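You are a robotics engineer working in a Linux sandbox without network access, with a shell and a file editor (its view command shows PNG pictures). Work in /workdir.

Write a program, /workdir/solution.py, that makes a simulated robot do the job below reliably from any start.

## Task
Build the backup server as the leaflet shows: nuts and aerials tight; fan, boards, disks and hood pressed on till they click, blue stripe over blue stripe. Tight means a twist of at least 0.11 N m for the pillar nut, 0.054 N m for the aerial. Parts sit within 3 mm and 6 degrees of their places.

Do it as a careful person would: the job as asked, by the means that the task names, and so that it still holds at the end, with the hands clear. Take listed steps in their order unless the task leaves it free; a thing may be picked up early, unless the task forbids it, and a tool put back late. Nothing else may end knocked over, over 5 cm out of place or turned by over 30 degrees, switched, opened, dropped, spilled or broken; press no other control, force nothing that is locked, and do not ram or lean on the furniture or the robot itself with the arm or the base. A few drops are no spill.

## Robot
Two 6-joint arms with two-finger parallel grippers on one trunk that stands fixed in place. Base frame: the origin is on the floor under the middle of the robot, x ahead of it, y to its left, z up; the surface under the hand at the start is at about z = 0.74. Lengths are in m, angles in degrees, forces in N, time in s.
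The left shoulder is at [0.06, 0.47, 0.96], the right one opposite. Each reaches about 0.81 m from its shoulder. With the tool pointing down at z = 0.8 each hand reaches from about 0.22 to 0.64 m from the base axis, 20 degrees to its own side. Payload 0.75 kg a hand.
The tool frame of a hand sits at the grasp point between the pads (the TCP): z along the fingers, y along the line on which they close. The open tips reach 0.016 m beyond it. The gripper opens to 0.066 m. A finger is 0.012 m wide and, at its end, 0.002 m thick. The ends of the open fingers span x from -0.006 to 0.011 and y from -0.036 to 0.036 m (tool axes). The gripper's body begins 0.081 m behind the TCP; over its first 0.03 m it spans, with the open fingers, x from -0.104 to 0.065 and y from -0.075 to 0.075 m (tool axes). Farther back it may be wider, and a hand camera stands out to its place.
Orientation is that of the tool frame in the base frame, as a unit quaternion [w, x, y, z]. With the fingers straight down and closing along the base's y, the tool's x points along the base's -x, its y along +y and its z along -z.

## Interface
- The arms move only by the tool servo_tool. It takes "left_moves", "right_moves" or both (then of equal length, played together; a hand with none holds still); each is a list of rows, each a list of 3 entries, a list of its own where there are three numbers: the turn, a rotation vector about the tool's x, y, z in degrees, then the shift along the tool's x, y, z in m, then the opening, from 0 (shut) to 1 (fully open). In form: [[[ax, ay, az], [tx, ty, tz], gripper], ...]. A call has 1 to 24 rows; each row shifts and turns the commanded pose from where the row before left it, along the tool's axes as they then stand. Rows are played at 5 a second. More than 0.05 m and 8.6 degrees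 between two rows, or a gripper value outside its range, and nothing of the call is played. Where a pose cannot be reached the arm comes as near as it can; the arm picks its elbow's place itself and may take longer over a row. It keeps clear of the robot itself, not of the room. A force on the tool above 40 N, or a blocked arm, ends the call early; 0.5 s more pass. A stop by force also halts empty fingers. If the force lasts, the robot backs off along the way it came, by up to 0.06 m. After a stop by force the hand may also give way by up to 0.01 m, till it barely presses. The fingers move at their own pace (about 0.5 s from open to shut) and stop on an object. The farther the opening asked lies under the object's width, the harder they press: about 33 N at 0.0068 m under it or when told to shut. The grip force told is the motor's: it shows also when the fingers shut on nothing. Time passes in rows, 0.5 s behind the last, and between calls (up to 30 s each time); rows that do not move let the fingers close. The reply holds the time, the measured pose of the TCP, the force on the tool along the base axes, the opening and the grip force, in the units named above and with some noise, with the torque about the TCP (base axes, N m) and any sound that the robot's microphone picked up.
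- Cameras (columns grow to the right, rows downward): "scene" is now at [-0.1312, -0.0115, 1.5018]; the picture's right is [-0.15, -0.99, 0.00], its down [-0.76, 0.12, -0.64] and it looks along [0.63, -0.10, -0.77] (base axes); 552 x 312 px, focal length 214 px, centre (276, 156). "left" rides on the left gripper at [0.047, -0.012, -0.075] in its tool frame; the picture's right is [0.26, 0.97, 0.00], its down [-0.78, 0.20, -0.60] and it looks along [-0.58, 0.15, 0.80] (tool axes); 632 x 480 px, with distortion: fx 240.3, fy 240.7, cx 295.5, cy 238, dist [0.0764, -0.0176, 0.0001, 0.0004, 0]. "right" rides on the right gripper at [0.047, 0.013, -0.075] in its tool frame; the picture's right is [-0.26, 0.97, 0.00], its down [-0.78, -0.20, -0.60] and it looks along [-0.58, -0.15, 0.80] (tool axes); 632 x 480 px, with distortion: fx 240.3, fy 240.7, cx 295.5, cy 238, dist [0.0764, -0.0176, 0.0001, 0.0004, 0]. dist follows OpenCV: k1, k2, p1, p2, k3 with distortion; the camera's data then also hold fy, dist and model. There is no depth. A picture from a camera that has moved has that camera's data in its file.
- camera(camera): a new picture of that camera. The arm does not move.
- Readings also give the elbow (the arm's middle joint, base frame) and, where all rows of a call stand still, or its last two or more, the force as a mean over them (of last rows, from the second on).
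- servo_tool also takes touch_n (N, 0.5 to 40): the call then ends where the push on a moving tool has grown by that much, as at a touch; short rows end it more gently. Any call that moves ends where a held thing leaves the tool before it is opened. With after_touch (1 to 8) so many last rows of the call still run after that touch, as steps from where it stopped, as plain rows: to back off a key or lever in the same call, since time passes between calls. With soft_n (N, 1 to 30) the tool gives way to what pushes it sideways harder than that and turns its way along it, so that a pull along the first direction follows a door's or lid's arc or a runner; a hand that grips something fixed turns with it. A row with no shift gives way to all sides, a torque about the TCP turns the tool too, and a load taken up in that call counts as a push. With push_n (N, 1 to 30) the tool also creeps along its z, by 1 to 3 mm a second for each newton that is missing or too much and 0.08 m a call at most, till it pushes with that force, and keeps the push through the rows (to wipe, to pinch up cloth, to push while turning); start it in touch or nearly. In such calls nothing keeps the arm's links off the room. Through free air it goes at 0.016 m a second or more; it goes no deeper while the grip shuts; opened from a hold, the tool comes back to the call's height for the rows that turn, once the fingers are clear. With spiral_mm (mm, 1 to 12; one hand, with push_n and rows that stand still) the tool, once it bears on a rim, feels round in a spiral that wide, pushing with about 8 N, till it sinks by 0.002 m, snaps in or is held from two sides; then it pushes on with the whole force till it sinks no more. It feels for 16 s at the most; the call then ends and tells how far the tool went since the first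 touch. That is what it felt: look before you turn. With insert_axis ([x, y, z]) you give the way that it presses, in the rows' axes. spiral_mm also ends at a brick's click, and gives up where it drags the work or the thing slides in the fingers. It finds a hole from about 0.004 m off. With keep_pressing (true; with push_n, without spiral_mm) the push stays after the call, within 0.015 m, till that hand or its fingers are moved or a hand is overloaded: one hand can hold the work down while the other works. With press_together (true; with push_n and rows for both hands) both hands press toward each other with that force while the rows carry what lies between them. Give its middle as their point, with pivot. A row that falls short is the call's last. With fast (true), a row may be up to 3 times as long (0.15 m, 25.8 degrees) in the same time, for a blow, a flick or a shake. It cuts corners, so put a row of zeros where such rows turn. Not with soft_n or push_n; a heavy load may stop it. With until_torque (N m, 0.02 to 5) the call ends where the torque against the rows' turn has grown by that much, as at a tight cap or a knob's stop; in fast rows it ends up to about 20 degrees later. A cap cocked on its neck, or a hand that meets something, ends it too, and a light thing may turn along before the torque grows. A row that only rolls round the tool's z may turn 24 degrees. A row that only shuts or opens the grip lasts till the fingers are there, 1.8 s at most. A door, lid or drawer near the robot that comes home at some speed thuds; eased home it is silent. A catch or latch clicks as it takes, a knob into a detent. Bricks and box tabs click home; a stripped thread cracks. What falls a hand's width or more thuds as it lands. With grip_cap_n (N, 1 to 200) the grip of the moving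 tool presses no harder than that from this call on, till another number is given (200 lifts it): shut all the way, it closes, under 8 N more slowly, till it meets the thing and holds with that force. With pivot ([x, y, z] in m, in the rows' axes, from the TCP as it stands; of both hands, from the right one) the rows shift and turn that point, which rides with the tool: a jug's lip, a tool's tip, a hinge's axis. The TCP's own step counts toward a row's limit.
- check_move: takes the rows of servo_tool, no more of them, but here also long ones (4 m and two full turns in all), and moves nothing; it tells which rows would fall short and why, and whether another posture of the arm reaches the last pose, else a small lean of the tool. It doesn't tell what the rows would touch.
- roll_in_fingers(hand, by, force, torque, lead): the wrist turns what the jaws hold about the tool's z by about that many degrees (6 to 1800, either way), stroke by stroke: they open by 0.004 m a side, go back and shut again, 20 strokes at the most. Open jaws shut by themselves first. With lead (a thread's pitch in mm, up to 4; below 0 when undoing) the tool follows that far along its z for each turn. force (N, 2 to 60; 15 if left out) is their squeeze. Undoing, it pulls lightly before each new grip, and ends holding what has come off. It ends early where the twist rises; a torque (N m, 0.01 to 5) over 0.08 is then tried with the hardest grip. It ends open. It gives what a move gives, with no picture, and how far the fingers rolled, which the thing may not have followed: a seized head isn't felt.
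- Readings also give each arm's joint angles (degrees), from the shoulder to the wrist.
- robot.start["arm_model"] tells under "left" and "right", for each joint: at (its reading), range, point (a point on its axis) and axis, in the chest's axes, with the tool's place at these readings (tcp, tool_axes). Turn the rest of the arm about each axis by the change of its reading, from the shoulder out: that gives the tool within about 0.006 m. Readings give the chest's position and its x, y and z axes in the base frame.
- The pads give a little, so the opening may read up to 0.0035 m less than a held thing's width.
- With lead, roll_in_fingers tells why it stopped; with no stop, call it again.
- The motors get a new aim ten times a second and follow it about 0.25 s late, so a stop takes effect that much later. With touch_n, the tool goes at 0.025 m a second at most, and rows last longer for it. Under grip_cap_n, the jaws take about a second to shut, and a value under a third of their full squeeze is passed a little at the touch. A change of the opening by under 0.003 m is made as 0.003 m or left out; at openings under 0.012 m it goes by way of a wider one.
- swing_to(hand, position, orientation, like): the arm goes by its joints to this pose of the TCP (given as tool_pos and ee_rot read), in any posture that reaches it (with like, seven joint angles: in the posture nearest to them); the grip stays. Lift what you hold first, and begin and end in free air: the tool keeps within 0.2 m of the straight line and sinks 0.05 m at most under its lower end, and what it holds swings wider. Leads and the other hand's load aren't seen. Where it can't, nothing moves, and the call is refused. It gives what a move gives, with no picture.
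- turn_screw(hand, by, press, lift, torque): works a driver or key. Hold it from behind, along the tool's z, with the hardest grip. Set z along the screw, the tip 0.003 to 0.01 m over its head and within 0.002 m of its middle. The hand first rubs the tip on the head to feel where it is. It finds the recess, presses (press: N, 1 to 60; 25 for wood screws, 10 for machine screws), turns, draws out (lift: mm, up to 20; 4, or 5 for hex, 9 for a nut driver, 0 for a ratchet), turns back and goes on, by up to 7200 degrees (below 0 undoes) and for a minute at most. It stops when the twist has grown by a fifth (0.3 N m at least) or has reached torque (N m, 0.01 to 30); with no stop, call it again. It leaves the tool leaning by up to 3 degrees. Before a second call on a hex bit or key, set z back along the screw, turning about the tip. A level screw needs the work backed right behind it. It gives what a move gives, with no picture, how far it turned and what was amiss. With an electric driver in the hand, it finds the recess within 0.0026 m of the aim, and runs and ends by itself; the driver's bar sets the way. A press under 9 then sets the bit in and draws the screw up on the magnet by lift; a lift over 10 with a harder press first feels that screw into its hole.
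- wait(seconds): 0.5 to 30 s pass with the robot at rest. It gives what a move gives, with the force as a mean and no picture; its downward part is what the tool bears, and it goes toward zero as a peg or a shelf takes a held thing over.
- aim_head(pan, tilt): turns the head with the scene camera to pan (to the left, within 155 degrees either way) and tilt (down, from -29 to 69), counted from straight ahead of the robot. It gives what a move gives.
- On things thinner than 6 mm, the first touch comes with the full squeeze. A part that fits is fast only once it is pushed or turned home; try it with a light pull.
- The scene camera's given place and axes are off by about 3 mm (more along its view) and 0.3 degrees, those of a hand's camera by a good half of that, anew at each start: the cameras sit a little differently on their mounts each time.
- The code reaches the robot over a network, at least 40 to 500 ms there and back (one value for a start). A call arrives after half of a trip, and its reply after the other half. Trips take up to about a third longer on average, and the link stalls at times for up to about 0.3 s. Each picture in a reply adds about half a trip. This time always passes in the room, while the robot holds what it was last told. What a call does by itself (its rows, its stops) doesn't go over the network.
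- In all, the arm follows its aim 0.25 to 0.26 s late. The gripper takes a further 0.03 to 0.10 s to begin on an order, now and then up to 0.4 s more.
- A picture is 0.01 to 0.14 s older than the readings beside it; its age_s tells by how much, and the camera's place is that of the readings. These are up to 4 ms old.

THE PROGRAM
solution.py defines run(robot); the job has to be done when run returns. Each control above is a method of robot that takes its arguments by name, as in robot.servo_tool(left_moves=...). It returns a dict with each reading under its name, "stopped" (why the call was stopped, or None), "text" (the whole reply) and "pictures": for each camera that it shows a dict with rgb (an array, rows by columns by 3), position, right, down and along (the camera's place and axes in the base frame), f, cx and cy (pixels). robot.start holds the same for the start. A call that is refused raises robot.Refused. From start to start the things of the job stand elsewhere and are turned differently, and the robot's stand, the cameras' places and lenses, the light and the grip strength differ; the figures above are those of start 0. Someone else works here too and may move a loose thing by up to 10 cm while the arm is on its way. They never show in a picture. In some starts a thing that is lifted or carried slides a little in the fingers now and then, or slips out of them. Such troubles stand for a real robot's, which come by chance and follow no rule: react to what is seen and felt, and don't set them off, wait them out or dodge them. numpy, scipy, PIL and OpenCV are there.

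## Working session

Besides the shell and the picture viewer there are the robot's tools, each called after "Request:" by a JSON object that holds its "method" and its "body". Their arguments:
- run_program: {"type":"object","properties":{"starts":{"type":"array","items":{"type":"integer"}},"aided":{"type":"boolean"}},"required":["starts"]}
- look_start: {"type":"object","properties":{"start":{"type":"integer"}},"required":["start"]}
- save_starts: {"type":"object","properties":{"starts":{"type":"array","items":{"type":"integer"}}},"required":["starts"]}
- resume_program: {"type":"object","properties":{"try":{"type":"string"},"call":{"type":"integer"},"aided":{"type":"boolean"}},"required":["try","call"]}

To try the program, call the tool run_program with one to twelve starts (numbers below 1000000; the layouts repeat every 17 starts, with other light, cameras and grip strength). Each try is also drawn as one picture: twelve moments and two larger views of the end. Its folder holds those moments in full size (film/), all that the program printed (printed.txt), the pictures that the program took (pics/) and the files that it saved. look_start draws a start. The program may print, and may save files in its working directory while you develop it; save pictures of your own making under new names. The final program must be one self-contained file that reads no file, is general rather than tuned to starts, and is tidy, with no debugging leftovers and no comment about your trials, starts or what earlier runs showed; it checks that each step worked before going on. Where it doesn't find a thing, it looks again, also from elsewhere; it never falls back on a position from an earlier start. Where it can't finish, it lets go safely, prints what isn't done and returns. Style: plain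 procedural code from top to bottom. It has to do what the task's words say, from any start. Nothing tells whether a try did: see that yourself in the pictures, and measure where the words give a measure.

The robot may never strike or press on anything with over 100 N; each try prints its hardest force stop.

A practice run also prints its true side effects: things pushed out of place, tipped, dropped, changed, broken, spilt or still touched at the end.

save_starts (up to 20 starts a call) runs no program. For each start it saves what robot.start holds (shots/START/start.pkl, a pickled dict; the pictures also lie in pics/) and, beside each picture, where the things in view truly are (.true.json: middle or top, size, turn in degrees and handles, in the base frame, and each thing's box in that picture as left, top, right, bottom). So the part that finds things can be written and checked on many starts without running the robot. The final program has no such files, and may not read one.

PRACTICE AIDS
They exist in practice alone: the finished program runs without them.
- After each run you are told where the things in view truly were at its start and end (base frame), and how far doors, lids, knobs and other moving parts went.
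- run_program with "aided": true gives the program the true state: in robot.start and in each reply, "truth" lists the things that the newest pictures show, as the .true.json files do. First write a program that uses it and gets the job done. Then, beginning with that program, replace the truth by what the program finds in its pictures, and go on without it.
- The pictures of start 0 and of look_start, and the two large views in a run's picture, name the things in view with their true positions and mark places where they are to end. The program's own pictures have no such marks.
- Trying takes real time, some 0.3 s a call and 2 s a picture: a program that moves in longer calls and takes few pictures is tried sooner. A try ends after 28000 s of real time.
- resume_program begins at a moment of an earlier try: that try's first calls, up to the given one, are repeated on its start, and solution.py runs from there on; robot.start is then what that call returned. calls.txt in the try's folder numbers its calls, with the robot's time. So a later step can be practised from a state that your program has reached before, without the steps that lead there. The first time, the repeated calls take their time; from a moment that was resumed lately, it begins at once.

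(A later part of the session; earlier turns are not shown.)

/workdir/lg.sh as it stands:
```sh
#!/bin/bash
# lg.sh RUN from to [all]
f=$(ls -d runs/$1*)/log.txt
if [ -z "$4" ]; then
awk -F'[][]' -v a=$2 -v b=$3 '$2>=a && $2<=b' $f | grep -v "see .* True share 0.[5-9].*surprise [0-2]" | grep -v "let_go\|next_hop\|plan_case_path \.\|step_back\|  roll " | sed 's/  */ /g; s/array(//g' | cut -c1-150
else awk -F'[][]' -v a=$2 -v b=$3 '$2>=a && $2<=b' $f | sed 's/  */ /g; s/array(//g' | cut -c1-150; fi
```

```bash
cd /workdir && ./lg.sh 046_start1 895 1100 | grep -v "see \|held " | sed 's/ F \[.*//' | cut -c1-130 | head -120
```

```text
[897] take_again done 5s ('F [-3.8 2.1 0.9] T [-0.03 -0.07 0.04] w 7.9 sq 31', [ 0.9, -0.3, 75.2]), 'true [0.455, 0.125, 0.882] ya
[912] BUILT aerial 1 True calls 253 real 295 true [0.455, 0.125, 0.882] yaw -27.0 tilt 0 est-true [ 2. -0. -1.]
[912] CHECKPOINT done aerial 1 call 912
[912] plan_case_path done 1s 
[912] draw_case .
[912] pick left case [ 383 72 740 -111 0] lean 0 w 14 at [ 0. 0. 105.]
[921] pick done 10s ('F [ 2.9 -3.4 -0.5] T [ 0.02 -0.26 -0.05] w 15.5 sq 31', [-0.8, -0. , 0.4, -0. , 0. , -0. ]))
[923] carrying [ 385.3 71.7 741.2 -114. 0.2 -0.6] [-0.6 0.1 -0.5 0. 1.1 -1.2] load 5.0
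[925] carrying [ 378.1 64.4 741.3 -115.2 0.3 -0.6] [-0.6 0. -0.5 0. 1. -1. ] load 5.0
[930] draw_case done 23s ([-1.1, 3.4, -0.1, -0. , 0. , -0.9]), 'true [0.376, 0.066, 0.757] yaw -115.0 tilt 0 est-true [ 3. -1. 1.]
[930] pick right aerial 2 [ 316 -259 754 -98 0] lean 0 w 9 at [ 0. 0. 68.]
[940] pick done 9s ('F [ 1.3 -0.5 0.4] T [-0.01 -0.04 0.07] w 7.9 sq 30', [-0.2, 0. , 0.1, -0. , -0.2, -0. ]))
[942] line_up right [ 75 52 89 150 0] 0.0098
[949] line_up done 10s [-0.3 -0. -0.7 0.3 -0.5 -0. ]
[950] push to 3.3 0N -> [-2. 0.6 7.9] [-0.1 -0.5 0.2]
[952] push to 3.3 0N -> [0.8 0.4 6.1] [ 0.1 -0.4 0.1]
[954] push to 3.3 0N -> [0.6 0.3 5.9] [-0. -0.3 0.2]
[955] push to 5.9 3N -> [1. 0.4 5.8] [ 0.1 -0.1 0. ]
[956] push to 12.9 0N -> [ 2. -0.5 9.6] [-0. 0.3 0.1]
[957] line_up right [ 75 52 89 150 0] 0.0098
[962] line_up done 5s [-0.3 -0. -1. 0.3 -0.9 -0. ]
[963] push to 3.3 0N -> [-2.9 0.1 9.7] [ 0.3 -0.6 -0.1]
[965] push to 3.3 0N -> [-0.7 -0.1 10.1] [ 0.2 -0.8 -0.1]
[967] push to 3.3 0N -> [-0.3 -0.3 10. ] [ 0.4 -0.7 -0.1]
[968] line_up right [ 75 52 89 150 0] 0.0098
[973] line_up done 5s [-0.7 -0. -1.2 -0.1 -2.2 -0. ]
[974] push to 3.3 0N -> [-1.1 2. 6.4] [ 0.1 -0.7 -0.1]
[975] push to 6.4 3N -> [-0.4 1.6 6.2] [-0.1 0.1 -0.1]
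[976] push to 13.4 0N -> [-1.5 1.6 14.4] [ 0.2 -0.3 -0.1]
[978] push to 3.3 0N -> [0.8 1.2 7.7] [ 0.2 -0.8 0. ]
[980] push to 3.3 0N -> [-0.7 1.3 6.4] [-0. -0.4 -0. ]
[981] push to 6.4 3N -> [-0.1 1.2 6.3] [-0.2 0.3 -0.1]
[982] push to 13.4 0N -> [-2.8 1.9 15.6] [ 0.2 -0.4 -0.2]
[983] line_up right [ 75 52 89 150 0] 0.0098
[989] line_up done 7s [-0.3 -0. -1.3 -0.1 -2.6 -0. ]
[990] push to 3.3 0N -> [-0.1 -0.4 10.5] [ 0.3 -0.7 -0.1]
[992] push to 3.3 0N -> [ 0.2 -0.2 10.4] [ 0.3 -0.5 -0.1]
[994] push to 3.3 0N -> [-1.5 -0. 10.4] [ 0.1 -0.4 -0. ]
[995] PRINT Setback with the aerial 2: the aerial 2 does not go in
[995] CHECKPOINT setback2 call 995
[996] line_up right [ 75 52 89 150 0] 0.0098
[1001] line_up done 5s [-0.2 -0. -1.3 -0.3 -4.2 -0. ]
[1002] push to 3.3 0N -> [-3.2 1.1 10.2] [ 0.2 -0.8 -0.1]
[1004] push to 3.3 0N -> [-2.4 0.9 10.5] [ 0.4 -1. -0.2]
[1006] push to 3.3 0N -> [-1.7 0.6 10.5] [ 0.4 -1.1 -0.1]
[1007] line_up right [ 75 52 89 150 0] 0.0098
[1015] line_up done 9s [-0.1 -0. -1.6 -0.3 -5.7 -0. ]
[1016] push to 3.3 0N -> [ 0.1 0.4 10.8] [ 0.4 -1. -0.2]
[1018] push to 3.3 0N -> [-0. -0.1 10.7] [ 0.2 -0.9 0.2]
[1020] push to 3.3 0N -> [ 0.2 -0.4 10.6] [ 0.5 -1. 0. ]
[1021] line_up right [ 75 52 89 150 0] 0.0098
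[1029] line_up done 9s [ 0.2 -0. -1.7 -0.2 -7.1 -0. ]
[1030] push to 3.3 0N -> [-0.7 -0.6 11.1] [ 0.6 -1.2 0. ]
[1032] push to 3.3 0N -> [-0.8 -0.3 10.9] [ 0.6 -1.1 0. ]
[1034] push to 3.3 0N -> [-0.9 0.1 11. ] [ 0.3 -0.8 0. ]
[1035] line_up right [ 75 52 89 150 0] 0.0098
[1043] line_up done 9s [ 0.3 -0. -2.1 -0.1 -7.6 -0. ]
[1044] push to 3.3 0N -> [0.9 1.7 7.8] [ 0.2 -0.7 0. ]
[1046] push to 3.3 0N -> [0.6 1.6 7.7] [ 0.4 -0.9 0.1]
[1047] push to 7.7 3N -> [1.3 1.4 7.7] [-0. -0.1 0.1]
[1048] push to 14.7 0N -> [ 2.1 1.2 10.9] [-0.2 0.5 -0. ]
[1048] start_thread right [ 76 54 89 150 0]
[1049] push to 3.4 0N -> [-2.1 2.7 7.6] [ 0.1 -0.6 0.1]
[1050] start_thread done 5s
[1051] take_again right aerial 2
[1058] take_again done 6s ('F [-1.7 -1.9 -1. ] T [ 0.11 -0.03 -0.05] w 7.9 sq 31', [-0.7, -0.9, 79.3]), 'true [0.386, -0.029, 0.88
[1063] take_again right aerial 2
[1068] take_again done 5s ('F [3.1 2.6 1.1] T [0.09 0.08 0.08] w 8.3 sq 31', [ 0.3, -0.7, 76.8]), 'true [0.384, -0.03, 0.883] yaw 
[1072] take_again right aerial 2
[1079] take_again done 5s ('F [-5.5 -8.3 0.2] T [0.13 0.03 0. ] w 8.3 sq 31', [ 0.8, -0.8, 75.8]), 'true [0.382, -0.033, 0.882] ya
[1095] BUILT aerial 2 True calls 183 real 242 true [0.382, -0.033, 0.882] yaw -161.0 tilt 0 est-true [ 2. -0. -2.]
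[1095] CHECKPOINT done aerial 2 call 1095
```

```bash
cd /workdir && wc -l src/* && cat src/70_fitting.py
```

```text
    80 src/10_geometry.py
    49 src/15_kinematics.py
   122 src/20_shapes.py
   117 src/25_parts.py
   230 src/30_vision.py
   162 src/35_world.py
   195 src/40_arms.py
   114 src/42_room.py
   155 src/45_looking.py
   310 src/47_search.py
   189 src/50_grips.py
    97 src/55_case.py
   154 src/60_handling.py
    65 src/65_ways.py
   241 src/70_fitting.py
    67 src/80_job.py
  2347 total


# ---------------------------------------------------------------- fitting a held part

# How far over its seat a part first meets what guides it (mm), the parts that click home, and the twists that are tight.
ENTRIES = {"processor": 3.5, "heat sink": 11, "nut": 7, "fan": 3.6, "wireless card": 7.1, "memory": 7.1, "disk": 17.1,
           "hood": 12.6, "aerial": 6.8}
CLICKING = ("fan", "wireless card", "memory", "disk", "hood")
TIGHT = {"nut": 0.11, "aerial": 0.054}
STROKE = 155 * DEG


def choose_seat(hand, name):
    """Of the turns with which the held part fits its seat, the easiest for this hand, in the frame of what takes it."""
    base, seat = SEATS[name]
    seats = seat @ seat_turns(name)
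    costs = grip_costs(name, pose_of(base) @ seats, [grip is ARMS[hand]["grip"] for grip in GRIPS[kind_of(name)]])
    costs = costs[:, HANDS.index(hand)].min(1)
    if kind_of(name) in RODS:
        costs += 0.3 * readings_for(hand, pose_of(base) @ seats @ ARMS[hand]["grip"]["pose"])[:, 5]
    return seats[costs.argmin()]


def off_seat(name, seat):
    """The twist from a part's seat to the part."""
    return to_twist(inverse(seat) @ between(SEATS[name][0], name))


def over(hand, seat, height):
    """The joint readings at which the held part is this high over its seat."""
    return holding(hand, pose_of(SEATS[held_by(hand)][0]) @ seat @ shift(z=height))


def side_view(hand):
    """The joint readings at which the other hand's camera best sees the held part from the side, or None."""
    name, watcher = held_by(hand), other(hand)
    points = apply(pose_of(name), balls_of(name)[:, :3])
    points = points[points[:, 2] < points[:, 2].min() + 0.035]
    eyes = np.array([frame(p=points.mean(0)) @ bearing @ spin(Y, dip * DEG) @ shift(z=-distance) @ twirl @ spin(X, -20 * DEG)
                     for bearing in spins(18) for dip in (118, 130) for distance in (0.2, 0.25, 0.3) for twirl in spins(8)])
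    tools = eyes @ inverse(MOUNTS[watcher])
    joints, balls = readings_for(watcher, tools), hand_balls(FULL_WIDTH)
    holder = apply(pose_of(hand), hand_balls(ARMS[hand]["width"])[:, :3])
    aside = (tools[:, 1, 3] - pose_of(hand)[1, 3]) * np.sign(SHOULDERS[watcher][1])
    best, most = None, 0
    for i in np.flatnonzero((joint_room(joints) > 6 * DEG) & (aside > 0.05) & (tools[:, 2, 2] < -0.25)):
        gap = norm(apply(tools[i], balls[::3, None, :3]) - holder[::3]).min()
        if gap > 0.06 and clearance(tools[i], balls, [watcher]) > 0.02:
            eye = inverse(eyes[i])
            seen = apply(eye, points)
            bodies = [(shape, eye @ pose) for shape, pose in bodies_before(watcher, name)]
            clear = (cast(seen / seen[:, 2:], bodies, eye[:3, 2])[0] > seen[:, 2]).mean()
            worth = clear * (0.4 + abs(eyes[i, :3, 2] @ pose_of(hand)[:3, 1])) * (2 - tools[i, 2, 2]) / norm(seen.mean(0))
            best, most = (joints[i], worth) if worth > most else (best, most)
    return best


def watch(hand):
    """Learns from the other hand's camera how the held part stands to its seat."""
    name, watcher, joints = held_by(hand), other(hand), side_view(hand)
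    if joints is not None:
        set_width(watcher, FULL_WIDTH)
        travel(watcher, joints)
        notice(look(watcher, SEATS[name][0]), name, slip(hand, 1.5, 2))
        park(watcher)


def line_up(hand, seat, height):
    """Holds the part this high over its seat, going by pictures that show both. The hood hides its seat from its own hand."""
    name = held_by(hand)
    bases = [] if name == "hood" else [SEATS[name][0]]
    travel(hand, raised(hand, over(hand, seat, height), 0.03))
    loosen("case", creep(0.5, 0.3))
    look(hand, *bases)
    if name == "hood":
        watch(hand)
    move(hand, [over(hand, seat, height + 3 * MM)], 6 * MM, free=kind_of(name) not in EDGE_ON)
    look(hand, *bases)
    settle(hand, over(hand, seat, height), 1.0 * MM)


def push_down(hand, seat, height, force, rows=3):
    """Brings the held part to this height over its seat, pushing straight down with this force. Gives where it got to."""
    glide(hand, over(hand, seat, height), rows, force)
    return off_seat(held_by(hand), seat)


def follow_down(hand, seat):
    """Lets a part that has found its guide slide down it. True if it comes near its seat."""
    name = held_by(hand)
    near = max(3.8, 0.4 * ENTRIES[kind_of(name)]) * MM
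    for force in (3, 3, 3, 5, 8):
        height = off_seat(name, seat)[2]
        if height > near - 1 * MM:
            push_down(hand, seat, max(height - 5 * MM, 0), force)
    return off_seat(name, seat)[2] < near or clicked()


def caught(hand, seat):
    """Pulls lightly at the held rod. True if its stud holds it back."""
    name = held_by(hand)
    height = off_seat(name, seat)[2]
    push_down(hand, seat, height, 3)
    return push_down(hand, seat, height + 7 * MM, 0)[2] < height + 3.5 * MM


def enter(hand, seat):
    """Touches the part down lightly, each time a little elsewhere, till it goes in. Gives the seat as it was felt."""
    name = held_by(hand)
    kind, entry, correction = kind_of(name), ENTRIES[kind_of(name)] * MM, np.zeros(6)
    SESSION["heard"] = ""
    for attempt in range(12):
        if attempt % 6 == 3 and kind in EDGE_ON:
            square_up(hand)
        if attempt % 3 == 0:
            line_up(hand, seat, entry + 3 * MM)
        aim = seat @ shift(*turn(Z, 2.4 * attempt) @ X * (0.25 * MM * attempt * (attempt % 3 > 0)))
        off = push_down(hand, aim @ from_twist(correction), entry - 3.5 * MM, 0, 5) + correction
        felt = aim @ shift(*off[:2])
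        if kind in RODS and off[2] < entry + (0.2 * attempt - 1) * MM and caught(hand, felt):
            return felt
        if kind not in RODS and off[2] < entry - 1.3 * MM and follow_down(hand, felt):
            return felt
        correction -= 0.4 * np.clip(off, -3 * MM, 3 * MM) * (1, 1, 0, 0, 0, 0)
        glide(hand, over(hand, seat, entry + 2 * MM), 4)
    raise Trouble("the " + name + " does not go in")


def clicked():
    return "snap" in SESSION["heard"] or "click" in SESSION["heard"]


def press_home(hand, seat, felt):
    """Pushes the held part home and lets it go."""
    name = held_by(hand)
    base, clicks = SEATS[name][0], kind_of(name) in CLICKING
    for force in (9, 14, 19, 24, 29, 33) if clicks else (5,):
        if not clicked():
            height = push_down(hand, felt, 0, force)[2]
    if not clicked() and height > 2.5 * MM:
        raise Trouble("the " + name + " does not go down")
    let_go(hand, base)
    note(name, base, seat, spread(0.3, 0.3))
    rise(hand, 0.03)
    view = look(hand, base)
    if clicks and not clicked():
        raise Trouble("the " + name + " has not clicked")
    if not clicks and notice(view, name, spread(1.5, 2)) and norm(off_seat(name, seat) * LEVERS) > 4 * MM:
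        attach(name, None)
        raise Trouble("the " + name + " is off its seat")
    note(name, base, seat, spread(0.3, 0.3))


def twist_on(hand):
    """The torque against a roll to the right, as the motors tell it."""
    return -ARMS[hand]["torque"] @ pose_of(hand)[:3, 2]


def lasting_twist(hand, idle, least):
    """Rolls on in small steps while the twist beyond `idle` stays over `least`. Gives the twists that it read."""
    twists = [twist_on(hand)]
    while len(twists) < 10 and np.mean(twists) - idle > least:
        roll(hand, ARMS[hand]["aim"][5] + 2.5 * DEG)
        twists.append(twist_on(hand))
    return twists


def take_again(hand, name):
    """Opens the hand, turns it back and closes it on a rod that stands on its stud. Gives the wrist's own friction."""
    grip = ARMS[hand]["grip"]
    roll(hand, -STROKE, grip["opening"])
    friction = -twist_on(hand)
    loosen(root_of(name), creep(1, 1))
    look(hand, SEATS[name][0])
    goals = readings_for(hand, pose_of(name) @ spins(72) @ grip["pose"] @ shift(-0.7 * MM))
    settle(hand, goals[np.abs(goals[:, 5] + STROKE).argmin()], 1.0 * MM)
    close_on(hand, name, grip)
    return friction


def screw_home(hand):
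    """Turns a rod down its thread, stroke by stroke, till the pads slip on it with a twist that is tight."""
    name = held_by(hand)
    (base, seat), tight, idle = SEATS[name], TIGHT[kind_of(name)], [0.05] * 3
    relax(hand)
    note(name, base, seat @ shift(z=1.5 * MM), spread(0.1, 0.1))
    for _ in range(16):
        idle.append(take_again(hand, name))
        for end in np.linspace(-STROKE, STROKE - 20 * DEG, 5)[1:]:
            roll(hand, end)
            twists = lasting_twist(hand, np.mean(idle), 0.5 * tight + 0.01)
            if len(twists) == 10:
                break
            idle += twists
        if len(twists) == 10 and np.mean(twists[1:]) - np.mean(idle) > tight:
            relax(hand)
            set_width(hand, ARMS[hand]["grip"]["opening"])
            note(name, base, seat, spread(0.1, 0.1))
            rise(hand, 0.04)
            return
    raise Trouble("the " + name + " does not get tight")


def take_in_place(name):
    """Grips a part that is on its seat but not yet fast; a rod is gripped along its axis. Gives the hand."""
    poses, grips = stances(name)[0], GRIPS[kind_of(name)]
    costs = grip_costs(name, poses, [grip["fits"] and not (kind_of(name) in RODS and grip["lean"]) for grip in grips])
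    if not np.isfinite(costs.min()):
        raise OutOfReach("the " + name + " is out of reach")
    stance, h, g = np.unravel_index(costs.argmin(), costs.shape)
    pick(HANDS[h], name, poses[stance], grips[g])
    return HANDS[h]


def start_thread(hand, seat):
    """Gives a rod on its stud the first turns. A leaning hand cannot turn it, and leaves it there."""
    name = held_by(hand)
    push_down(hand, seat, ENTRIES[kind_of(name)] * MM / 2, 0)
    if not ARMS[hand]["grip"]["lean"]:
        roll(hand, STROKE)
        return
    let_go(hand, SEATS[name][0])
    note(name, SEATS[name][0], SEATS[name][1] @ shift(z=2 * MM), spread(0.3, 0.3))
    rise(hand, 0.05)


def fit(name):
    """Brings a part to its seat and makes it fast there."""
    if not in_place(name):
        hand = fetch(name)
        seat = choose_seat(hand, name)
        felt = enter(hand, seat)
        if kind_of(name) in RODS:
            start_thread(hand, felt)
    if in_place(name):
        seat = felt = between(SEATS[name][0], name)
        hand = take_in_place(name)
    if kind_of(name) in RODS:
        screw_home(hand)
    else:
        press_home(hand, seat, felt)
```

```bash
cd /workdir && cat src/80_job.py src/65_ways.py
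```

```text
# ---------------------------------------------------------------- the job

def step_back():
    """After a step has gone wrong: frees the hands of what is fixed and lifts them clear."""
    for hand in HANDS:
        if held_by(hand) == "case":
            release_case(hand)
        if not held_by(hand) and ARMS[hand]["opening"] == 0:
            set_width(hand, ARMS[hand]["width"] + 0.01)
        if clearance(pose_of(hand), moving_balls(hand), [hand]) < 0.015:
            rise(hand, 0.04)


def build_in(name):
    """Fits one part, trying anew when something goes wrong. True if it is home."""
    names, stuck = list(SEATS)[list(SEATS).index(name):], False
    for attempt in range(10):
        try:
            if attempt:
                step_back()
            for lost in sorted(SESSION["astray"]):
                find(lost)
            if stuck:
                bring_case([name] + names, 3)
            elif not in_place(name) and (name == "processor" or work_costs(pose_of("case")[None], [name])[0] > 2.5):
                bring_case(names)
            fit(name)
            return True
        except (Trouble, SESSION["robot"].Refused) as trouble:
            print("Setback with the " + name + ":", trouble)
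            stuck = isinstance(trouble, OutOfReach) and not stuck
    return False


def lower_and_open(hand):
    """Lets go of a part where it is, as low as it will go."""
    for _ in range(30):
        if clearance(pose_of(hand), moving_balls(hand), [hand]) > 6 * MM:
            glide(hand, raised(hand, ARMS[hand]["joints"], -8 * MM), 2)
    let_go(hand, None)
    rise(hand, 0.05)


def withdraw():
    """Leaves the hands empty and clear of the work."""
    for hand in HANDS:
        for step in (step_back, lambda: held_by(hand) and set_down(held_by(hand)),
                     lambda: held_by(hand) and lower_and_open(hand), lambda: park(hand)):
            try:
                step()
            except (Trouble, SESSION["robot"].Refused) as trouble:
                print("Setback in withdrawing:", trouble)


def run(robot):
    wake_arms(robot)
    undone = list(SEATS)
    try:
        first_survey()
        while undone and build_in(undone[0]):
            del undone[0]
    except (Trouble, robot.Refused) as trouble:
        print("Cannot begin:", trouble)
    withdraw()
    print("Not done: " + ", ".join(undone) if undone else "The server is built.")


# ---------------------------------------------------------------- bringing things to where they are needed

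def hop(name, fitting, room=None):
    """Takes a part and, unless that grip serves to fit it, sets it down where a better one is to be had."""
    stance, hand, grip, target = next_hop(name, fitting, room)
    if held_by(hand) != name:
        pick(hand, name, stance, grip)
        rise(hand, 0.03)
        look(hand)
    if target is not None:
        put(hand, target)


def set_down(name):
    hop(name, fitting_costs(name), room_map([name]))


def askew(hand):
    """True if the held part has slid so far between the pads that it needs a new grip."""
    name, grip = held_by(hand), ARMS[hand]["grip"]
    off = to_twist(inverse(grip["pads"]) @ grip["pose"] @ NODES[name]["pose"] @ grip["pads"])
    shifts, turns = (2.5 * MM, 4 * DEG) if kind_of(name) in RODS else (6 * MM, 10 * DEG)
    loose = name in ("heat sink", "fan") and abs(off[2]) > shifts
    return name != "hood" and (abs(off[0]) > shifts or abs(off[4]) > turns or loose)


def fetch(name):
    """Takes a part in a grip that serves to fit it. Gives the hand."""
    for hand in HANDS:
        if held_by(hand) not in (None, name):
            set_down(held_by(hand))
    for _ in range(7):
        hop(name, fitting_costs(name))
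        hand = holder_of(name)
        if hand and askew(hand):
            set_down(name)
        elif hand:
            return hand
    raise Trouble("the " + name + " does not come to hand")


def clear_way(path):
    """Moves the parts that lie in the way of the case."""
    beside, now = room_beside(path), room_beside(path[:1])
    held = [name for name in map(held_by, HANDS) if name and name != "hood" and kind_of(name) not in EDGE_ON]
    for name in held + sorted(movable_parts(), key=lambda name: kind_of(name) in RODS):
        gap, start = (footprint_room(name, pose_of(name), room) for room in (beside, now))
        if name in held or gap < min(0.012, start - 0.002):
            hop(name, fitting_costs_at(path[-1], name), np.minimum(beside - 0.008, room_map([name])))


def bring_case(names, stay_toll=-SLIDE_TOLL):
    """Draws the case to where these parts can be fitted."""
    for _ in range(5):
        path = plan_case_path(names, stay_toll)
        if len(path) > 1:
            clear_way(path)
        while path is not None and len(path) > 1:
            path = draw_case(path)
        if path is not None:
            return
        stay_toll = -SLIDE_TOLL
    raise Trouble("the case does not come along")
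```

```bash
cd /workdir && cat src/40_arms.py src/42_room.py
```

```text
# ---------------------------------------------------------------- moving the arms

# The joints sag under gravity and have a dead band, so each aim is set beyond its goal by both.
SAG = np.array([[0, 0, 0], [-2.5, -2.1, -0.55], [0, -2.0, -0.5], [0, 0, -2.6], [0, 0, -2.6], [0, 0, 0]]) * DEG
DEAD_BAND = np.array([0.32, 0.15, 0.35, 0.1, 0.07, 0.26]) * DEG
BAND_PER_SAG = np.array([0, 0.55, 0, 0, 0, 0])
FULL_WIDTH = 0.066
LEVERS = np.array([1, 1, 1, 0.05, 0.05, 0.05])

ARMS = {}
SESSION = {}


class Trouble(Exception):
    """A step did not go as it should."""


class OutOfReach(Trouble):
    """A step cannot be done where things now stand."""


def lose(name):
    """Breaks off the step, so that this thing is looked for before the next try."""
    SESSION["astray"].add(name)
    raise Trouble("the " + name + " is not where it was")


def listen(reply):
    SESSION["heard"] += "".join(line for line in reply.get("text", "").splitlines() if "heard" in line)
    return reply


def take_readings(reply):
    for hand in HANDS:
        joints = np.delete(reply[hand + "_joint angles"], 2) * DEG * JOINT_SIGNS[hand]
        slope = jacobian(hand, joints)[:3] * 0.035 * DEG
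        gap = reply[hand + "_tool_pos"] - tool_pose(hand, joints)[:3, 3]
        joints += slope.T @ np.linalg.solve(slope @ slope.T + (0.08 * MM) ** 2 * np.eye(3), gap) * 0.035 * DEG
        ARMS[hand].update(joints=joints, width=reply[hand + "_width"], squeeze=reply[hand + "_grasp_force"],
                          force=np.array(reply[hand + "_wrist_force"]), torque=np.array(reply[hand + "_wrist_torque"]))
        stand_at(hand, joints)
    return listen(reply)


def sag(hand, joints):
    frames = joint_frames(hand, joints)
    elbow, wrist, tcp = frames[2][:3, 3], frames[3][:3, 3], apply(frames[5], HAND_LENGTH * Z)
    links = np.array([elbow - SHOULDERS[hand], wrist - elbow, tcp - wrist])
    axes = np.array([T[:3, :3] @ axis for T, axis in zip(frames, JOINT_AXES)])
    return (SAG * (axes @ np.cross(links, -Z).T)).sum(1)


def yielding(hand, joints, wrench):
    """How far the aims must lie beyond the joints for the tool to exert this force and torque."""
    return jacobian(hand, joints).T @ wrench / STIFFNESS


def on_part(hand, joints, force):
    """The wrench at the TCP that puts this force on the middle of the held part."""
    held = held_by(hand)
    lever = tool_pose(hand, joints)[:3, :3] @ NODES[held]["pose"][:3, 3] if held else np.zeros(3)
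    return np.r_[force, np.cross(lever, force)]


def lead(hand, joints, ways):
    """How far each aim must lie beyond its joint to move it this way (-1 or 1), or to leave it at rest (0)."""
    droop = sag(hand, joints) + yielding(hand, joints, on_part(hand, joints, ARMS[hand]["load"] * Z))
    low, high = ARMS[hand]["slack"] + ARMS[hand]["drift"] + droop + np.outer((-1, 1), DEAD_BAND + BAND_PER_SAG * np.abs(droop))
    return (high + low) / 2 + ways * np.maximum(high - low, 0) / 2


def check_hold(hand, stopped):
    name = held_by(hand)
    if name and ("left the tool" in (stopped or "") or ARMS[hand]["width"] < 0.2 * ARMS[hand]["grip"]["width"]):
        ARMS[hand]["load"] = 0.0
        pose = pose_of(name)
        del NODES[name]
        if name == "case":
            note(name, None, flat(pose[0, 3], pose[1, 3], heading(pose)), creep(8, 4))
        lose(name)


def play(hand, rows, aim):
    """Plays rows that end at these joint aims. Gives the reason if the hand was stopped on the way."""
    stopped = None
    while rows and not stopped:
        stopped = take_readings(SESSION["robot"].servo_tool(**{hand + "_moves": rows[:24]}))["stopped"]
        rows = rows[24:]
    ARMS[hand]["aim"] = aim
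    if stopped:
        hold_still(hand)
    check_hold(hand, stopped)
    return stopped


def opening_rows(hand, width):
    """The row that brings the fingers to this width while the hand stands still."""
    if width is None:
        return []
    ARMS[hand]["opening"] = float(np.clip(width / FULL_WIDTH, 0, 1))
    return [[[0, 0, 0], [0, 0, 0], ARMS[hand]["opening"]]]


def set_width(hand, width):
    play(hand, opening_rows(hand, width) * 2, ARMS[hand]["aim"])


def send(hand, aims):
    """Leads the hand through these joint aims."""
    rows = []
    for last, aim in zip([ARMS[hand]["aim"]] + aims, aims):
        whole = to_twist(inverse(tool_pose(hand, last)) @ tool_pose(hand, aim))
        count = 1 + int(max(norm(whole[:3]) / 0.045, norm(whole[3:]) / (8 * DEG), np.abs(aim - last).max() / (9 * DEG)))
        poses = [tool_pose(hand, joints) for joints in np.linspace(last, aim, count + 1)]
        steps = [to_twist(inverse(a) @ b) for a, b in zip(poses, poses[1:])]
        rows += [[(step[3:] / DEG).tolist(), step[:3].tolist(), ARMS[hand]["opening"]] for step in steps]
    return play(hand, rows, aims[-1])


def roll(hand, angle, width=None):
    """Turns the last joint alone to this angle, after bringing the fingers to this width."""
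    aim, rows = ARMS[hand]["aim"], opening_rows(hand, width)
    count = 1 + int(abs(angle - aim[5]) / (23 * DEG))
    rows += [[[0, 0, (angle - aim[5]) / count / DEG], [0, 0, 0], ARMS[hand]["opening"]]] * count
    return play(hand, rows, np.r_[aim[:5], angle])


def ways_between(hand, start, goal):
    return np.sign(goal - start) * (np.abs(goal - start) * norm(jacobian(hand, start).T * LEVERS) > 0.2 * MM)


def aims_between(hand, start, goal, rows):
    """Aims that ease the joints from one posture to another, and rest there for a row."""
    ways = ways_between(hand, start, goal)
    shares = (1 - np.cos(np.linspace(0.5 if rows > 3 else 1.5, np.pi, rows + 1)[1:])) / 2
    return [joints + lead(hand, joints, ways) for joints in start + np.outer(np.r_[shares, 1], goal - start)]


def glide(hand, goal, rows, push=0.0):
    """Moves straight to these joint readings, at the end pushing down with this force if something is in the way."""
    aims = aims_between(hand, ARMS[hand]["joints"], goal, rows)
    if push:
        aims[-1:] = [aims[-1] + yielding(hand, goal, on_part(hand, goal, -push * Z)) * share for share in (0.4, 0.8, 1, 1)]
    return send(hand, aims)


def relax(hand):
    glide(hand, ARMS[hand]["joints"], 1)


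def move(hand, stops, pace=0.03, free=True):
    """Moves by way of these joint readings, with this many metres to a row. In free air it learns from its misses."""
    arm, aims = ARMS[hand], []
    for start, goal in zip([arm["joints"]] + stops, stops):
        way = max(norm(jacobian(hand, (start + goal) / 2)[:3] @ (goal - start)), np.abs(goal - start).max() * 0.3)
        arm["drift"] *= 0.85 * np.exp(-way / 0.1)
        aims += aims_between(hand, start, goal, 2 + int(way / pace))
    if send(hand, aims):
        raise Trouble("the " + hand + " hand met something")
    if free:
        ways, short = ways_between(hand, start, goal), np.clip(goal - arm["joints"], -0.6 * DEG, 0.6 * DEG)
        arm["slack"] += np.where([ways < 0, ways > 0], 0.12 * short, 0.04 * short * np.abs(ways))
        arm["drift"] += 0.4 * short * np.abs(ways)


def settle(hand, goal, tolerance=0.8 * MM, free=True):
    """Brings the joint readings to the goal."""
    for _ in range(4):
        if norm(jacobian(hand, goal) @ (goal - ARMS[hand]["joints"]) * LEVERS) > tolerance:
            move(hand, [goal], 6 * MM, free)


def hold_still(hand):
    """Sets the aims anew to where they leave the arm at rest; a stop loses track of them."""
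    aim = ARMS[hand]["joints"] + lead(hand, ARMS[hand]["joints"], 0)
    pose = tool_pose(hand, aim)
    x, y, z, w = Rotation.from_matrix(pose[:3, :3]).as_quat()
    like = np.insert(aim * JOINT_SIGNS[hand] / DEG, 2, 0)
    try:
        take_readings(SESSION["robot"].swing_to(hand=hand, position=pose[:3, 3].tolist(), orientation=[w, x, y, z], like=like.tolist()))
    except SESSION["robot"].Refused:
        pass
    ARMS[hand]["aim"] = aim


def wake_arms(robot):
    SESSION.update(robot=robot, heard="", astray=set(), dim=set(), taken=set())
    note_hands()
    for hand in HANDS:
        ARMS[hand] = dict(opening=1.0, load=0.0, slack=np.zeros((2, 6)), drift=np.zeros(6))
    take_readings(robot.start)
    for hand in HANDS:
        hold_still(hand)


# ---------------------------------------------------------------- room to move

DECK_FRONT, DECK_TOP = 0.185, 0.836
TIP = np.array([3.3, 0, 16.66]) * MM


def finger_balls():
    """Points on a finger with its pad in y = 0, each with the margin that it is to keep."""
    shares = np.array([0, 0.04, 0.09, 0.15, 0.22, 0.3, 0.4, 0.52, 0.65, 0.8, 1])[:, None]
    edges = (((8.6, 0), (25.5, 1)), ((-1.9, 0), (-24, 5)), ((8.6, 2), (21, 30)), ((-1.9, 2), (-22, 30)), ((3.3, 2), (0, 30)),
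             ((3.3, 0), (0, 0)))
    balls = [np.array([*tip, 16.7, 0]) + shares * (np.array([*root, -45, 2]) - [*tip, 16.7, 0]) for tip, root in edges]
    return np.vstack(balls + [(x, y, z, 7) for x in (-22, 0, 24) for y in (8, 24) for z in (-51, -64, -77)]) * MM


def body_balls():
    """The rail of the fingers, the camera before it, the block behind it, and the wrist."""
    rail = [(x, y, -95, 16) for x in (-14, 0, 14) for y in np.linspace(-64, 64, 9)]
    camera = [(x, y, -84, 13) for x in (38, 54) for y in (-13, 13)]
    block = [(x, y, z, 16) for x in (-93, -74, -55) for y in (-15, 0, 15) for z in (-95, -114)]
    return np.array(rail + camera + block + [(0, 0, -130, 40), (0, 0, -165, 48), (0, 0, -200, 55)], float) * MM


FINGER_BALLS, BODY_BALLS = finger_balls(), body_balls()


def hand_balls(width):
    return np.vstack([(FINGER_BALLS + (0, width / 2, 0, 0)) * (1, side, 1, 1) for side in SIDES] + [BODY_BALLS])


def balls_of(name):
    """Points all over a thing, in its own frame."""
    shape = shape_of(name)
    if "balls" not in shape:
        points = np.vstack([shape["points"]] + [solid_corners(solid) for solid in shape["solids"]])
        pitch = norm(shape["high"] - shape["low"]) / 22
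        points = points[np.unique(np.round(points / pitch), axis=0, return_index=True)[1]]
        shape["balls"] = np.c_[points, np.zeros(len(points))]
    return shape["balls"]


def moved_balls(pose, balls):
    return np.c_[apply(pose, balls[:, :3]), balls[:, 3]]


def shape_gaps(shape, points, within):
    """How far points lie outside a shape; exact only where that is less than `within`."""
    gaps = np.maximum(shape["low"] - points, points - shape["high"]).max(-1)
    near = gaps < within
    gaps[near] = np.maximum.reduceat(points[near] @ shape["planes"][:, :3].T + shape["planes"][:, 3], shape["first"], axis=1).min(1)
    return gaps


def clearance(poses, balls, but=(), table=True, enough=0.03):
    """For each pose, the least gap between these balls and the room, leaving out some things and what rides on them."""
    points = np.einsum("...ij,bj->...bi", poses[..., :3, :3], balls[:, :3]) + poses[..., None, :3, 3]
    x, z = points[..., 0], points[..., 2]
    gaps = np.minimum(np.maximum(x - DECK_FRONT, z - DECK_TOP), 0.8 * (SESSION.get("far", 1) - x) + 0.55 * (z - TABLE_Z))
    gaps = np.minimum(gaps, z - TABLE_Z) if table else gaps
    for name in THINGS:
        if name in NODES and not any(rides_on(name, other) for other in but):
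            gaps = np.minimum(gaps, shape_gaps(shape_of(name), apply(inverse(pose_of(name)), points), enough + balls[:, 3]))
    return np.minimum((gaps - balls[:, 3]).min(-1), enough)


def moving_balls(hand):
    """The hand as it is now, with what it holds."""
    held = held_by(hand)
    return np.vstack([hand_balls(ARMS[hand]["width"])] + ([moved_balls(NODES[held]["pose"], balls_of(held))] if held else []))


def true_poses(hand, readings):
    return np.array([tool_pose(hand, joints + NODES[hand]["offsets"]) for joints in readings]) @ NODES[hand]["pose"]


def raised(hand, joints, height):
    """The posture in which the hand is this much higher, drawn back toward its shoulder as far as its reach demands."""
    pose = tool_pose(hand, joints)
    back = unit((SHOULDERS[hand] - pose[:3, 3]) * (1, 1, 0))
    options = joints_for(hand, frame(p=height * Z + np.outer(np.arange(0, 0.15, 0.005), back)) @ pose)
    options[:, 5] = joints[5] + wrap(options[:, 5] - joints[5])
    return np.clip(options[np.minimum(joint_room(options), 0).argmax()], JOINT_LOW, JOINT_HIGH)


def path_clearance(hand, stops):
    readings = [joints for a, b in zip(stops, stops[1:]) for joints in np.linspace(a, b, 3 + int(np.abs(b - a).max() / (2.5 * DEG)))]
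    return clearance(true_poses(hand, readings), moving_balls(hand), [hand]).min()


def travel(hand, goal):
    """Up, across and down to these joint readings, clear of all that is known; a load is carried no higher than needed."""
    start, balls = ARMS[hand]["joints"], moving_balls(hand)
    ends = true_poses(hand, [start, goal])
    lows = [(apply(pose, balls[:, :3])[:, 2] - balls[:, 3]).min() - TABLE_Z for pose in ends]
    paths = [[start, goal]] if norm(ends[0, :3, 3] - ends[1, :3, 3]) < 0.06 and np.abs(goal - start).max() < 0.5 else []
    paths += [[start] + [raised(hand, end, height - low) for end, low in zip((start, goal), lows) if low < height - 0.01] + [goal]
              for height in ((0.06, 0.09) if held_by(hand) else ()) + (0.13, 0.17, 0.21, 0.25)]
    wanted = min(0.8 * clearance(ends, balls, [hand]).min() - 1 * MM, 0.02)
    rooms = [min(path_clearance(hand, path), wanted) for path in paths]
    if max(rooms) < min(wanted, 0):
        raise OutOfReach("there is no free way for the " + hand + " hand")
    move(hand, paths[int(np.argmax(rooms))][1:])


def rise(hand, height):
    move(hand, [raised(hand, ARMS[hand]["joints"], height)], 6 * MM)


def park(hand):
    goal = joints_for(hand, frame(DOWN, (0.28, SHOULDERS[hand][1], 1.04)))
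    if np.abs(goal - ARMS[hand]["joints"]).max() > 8 * DEG:
        travel(hand, goal)
```

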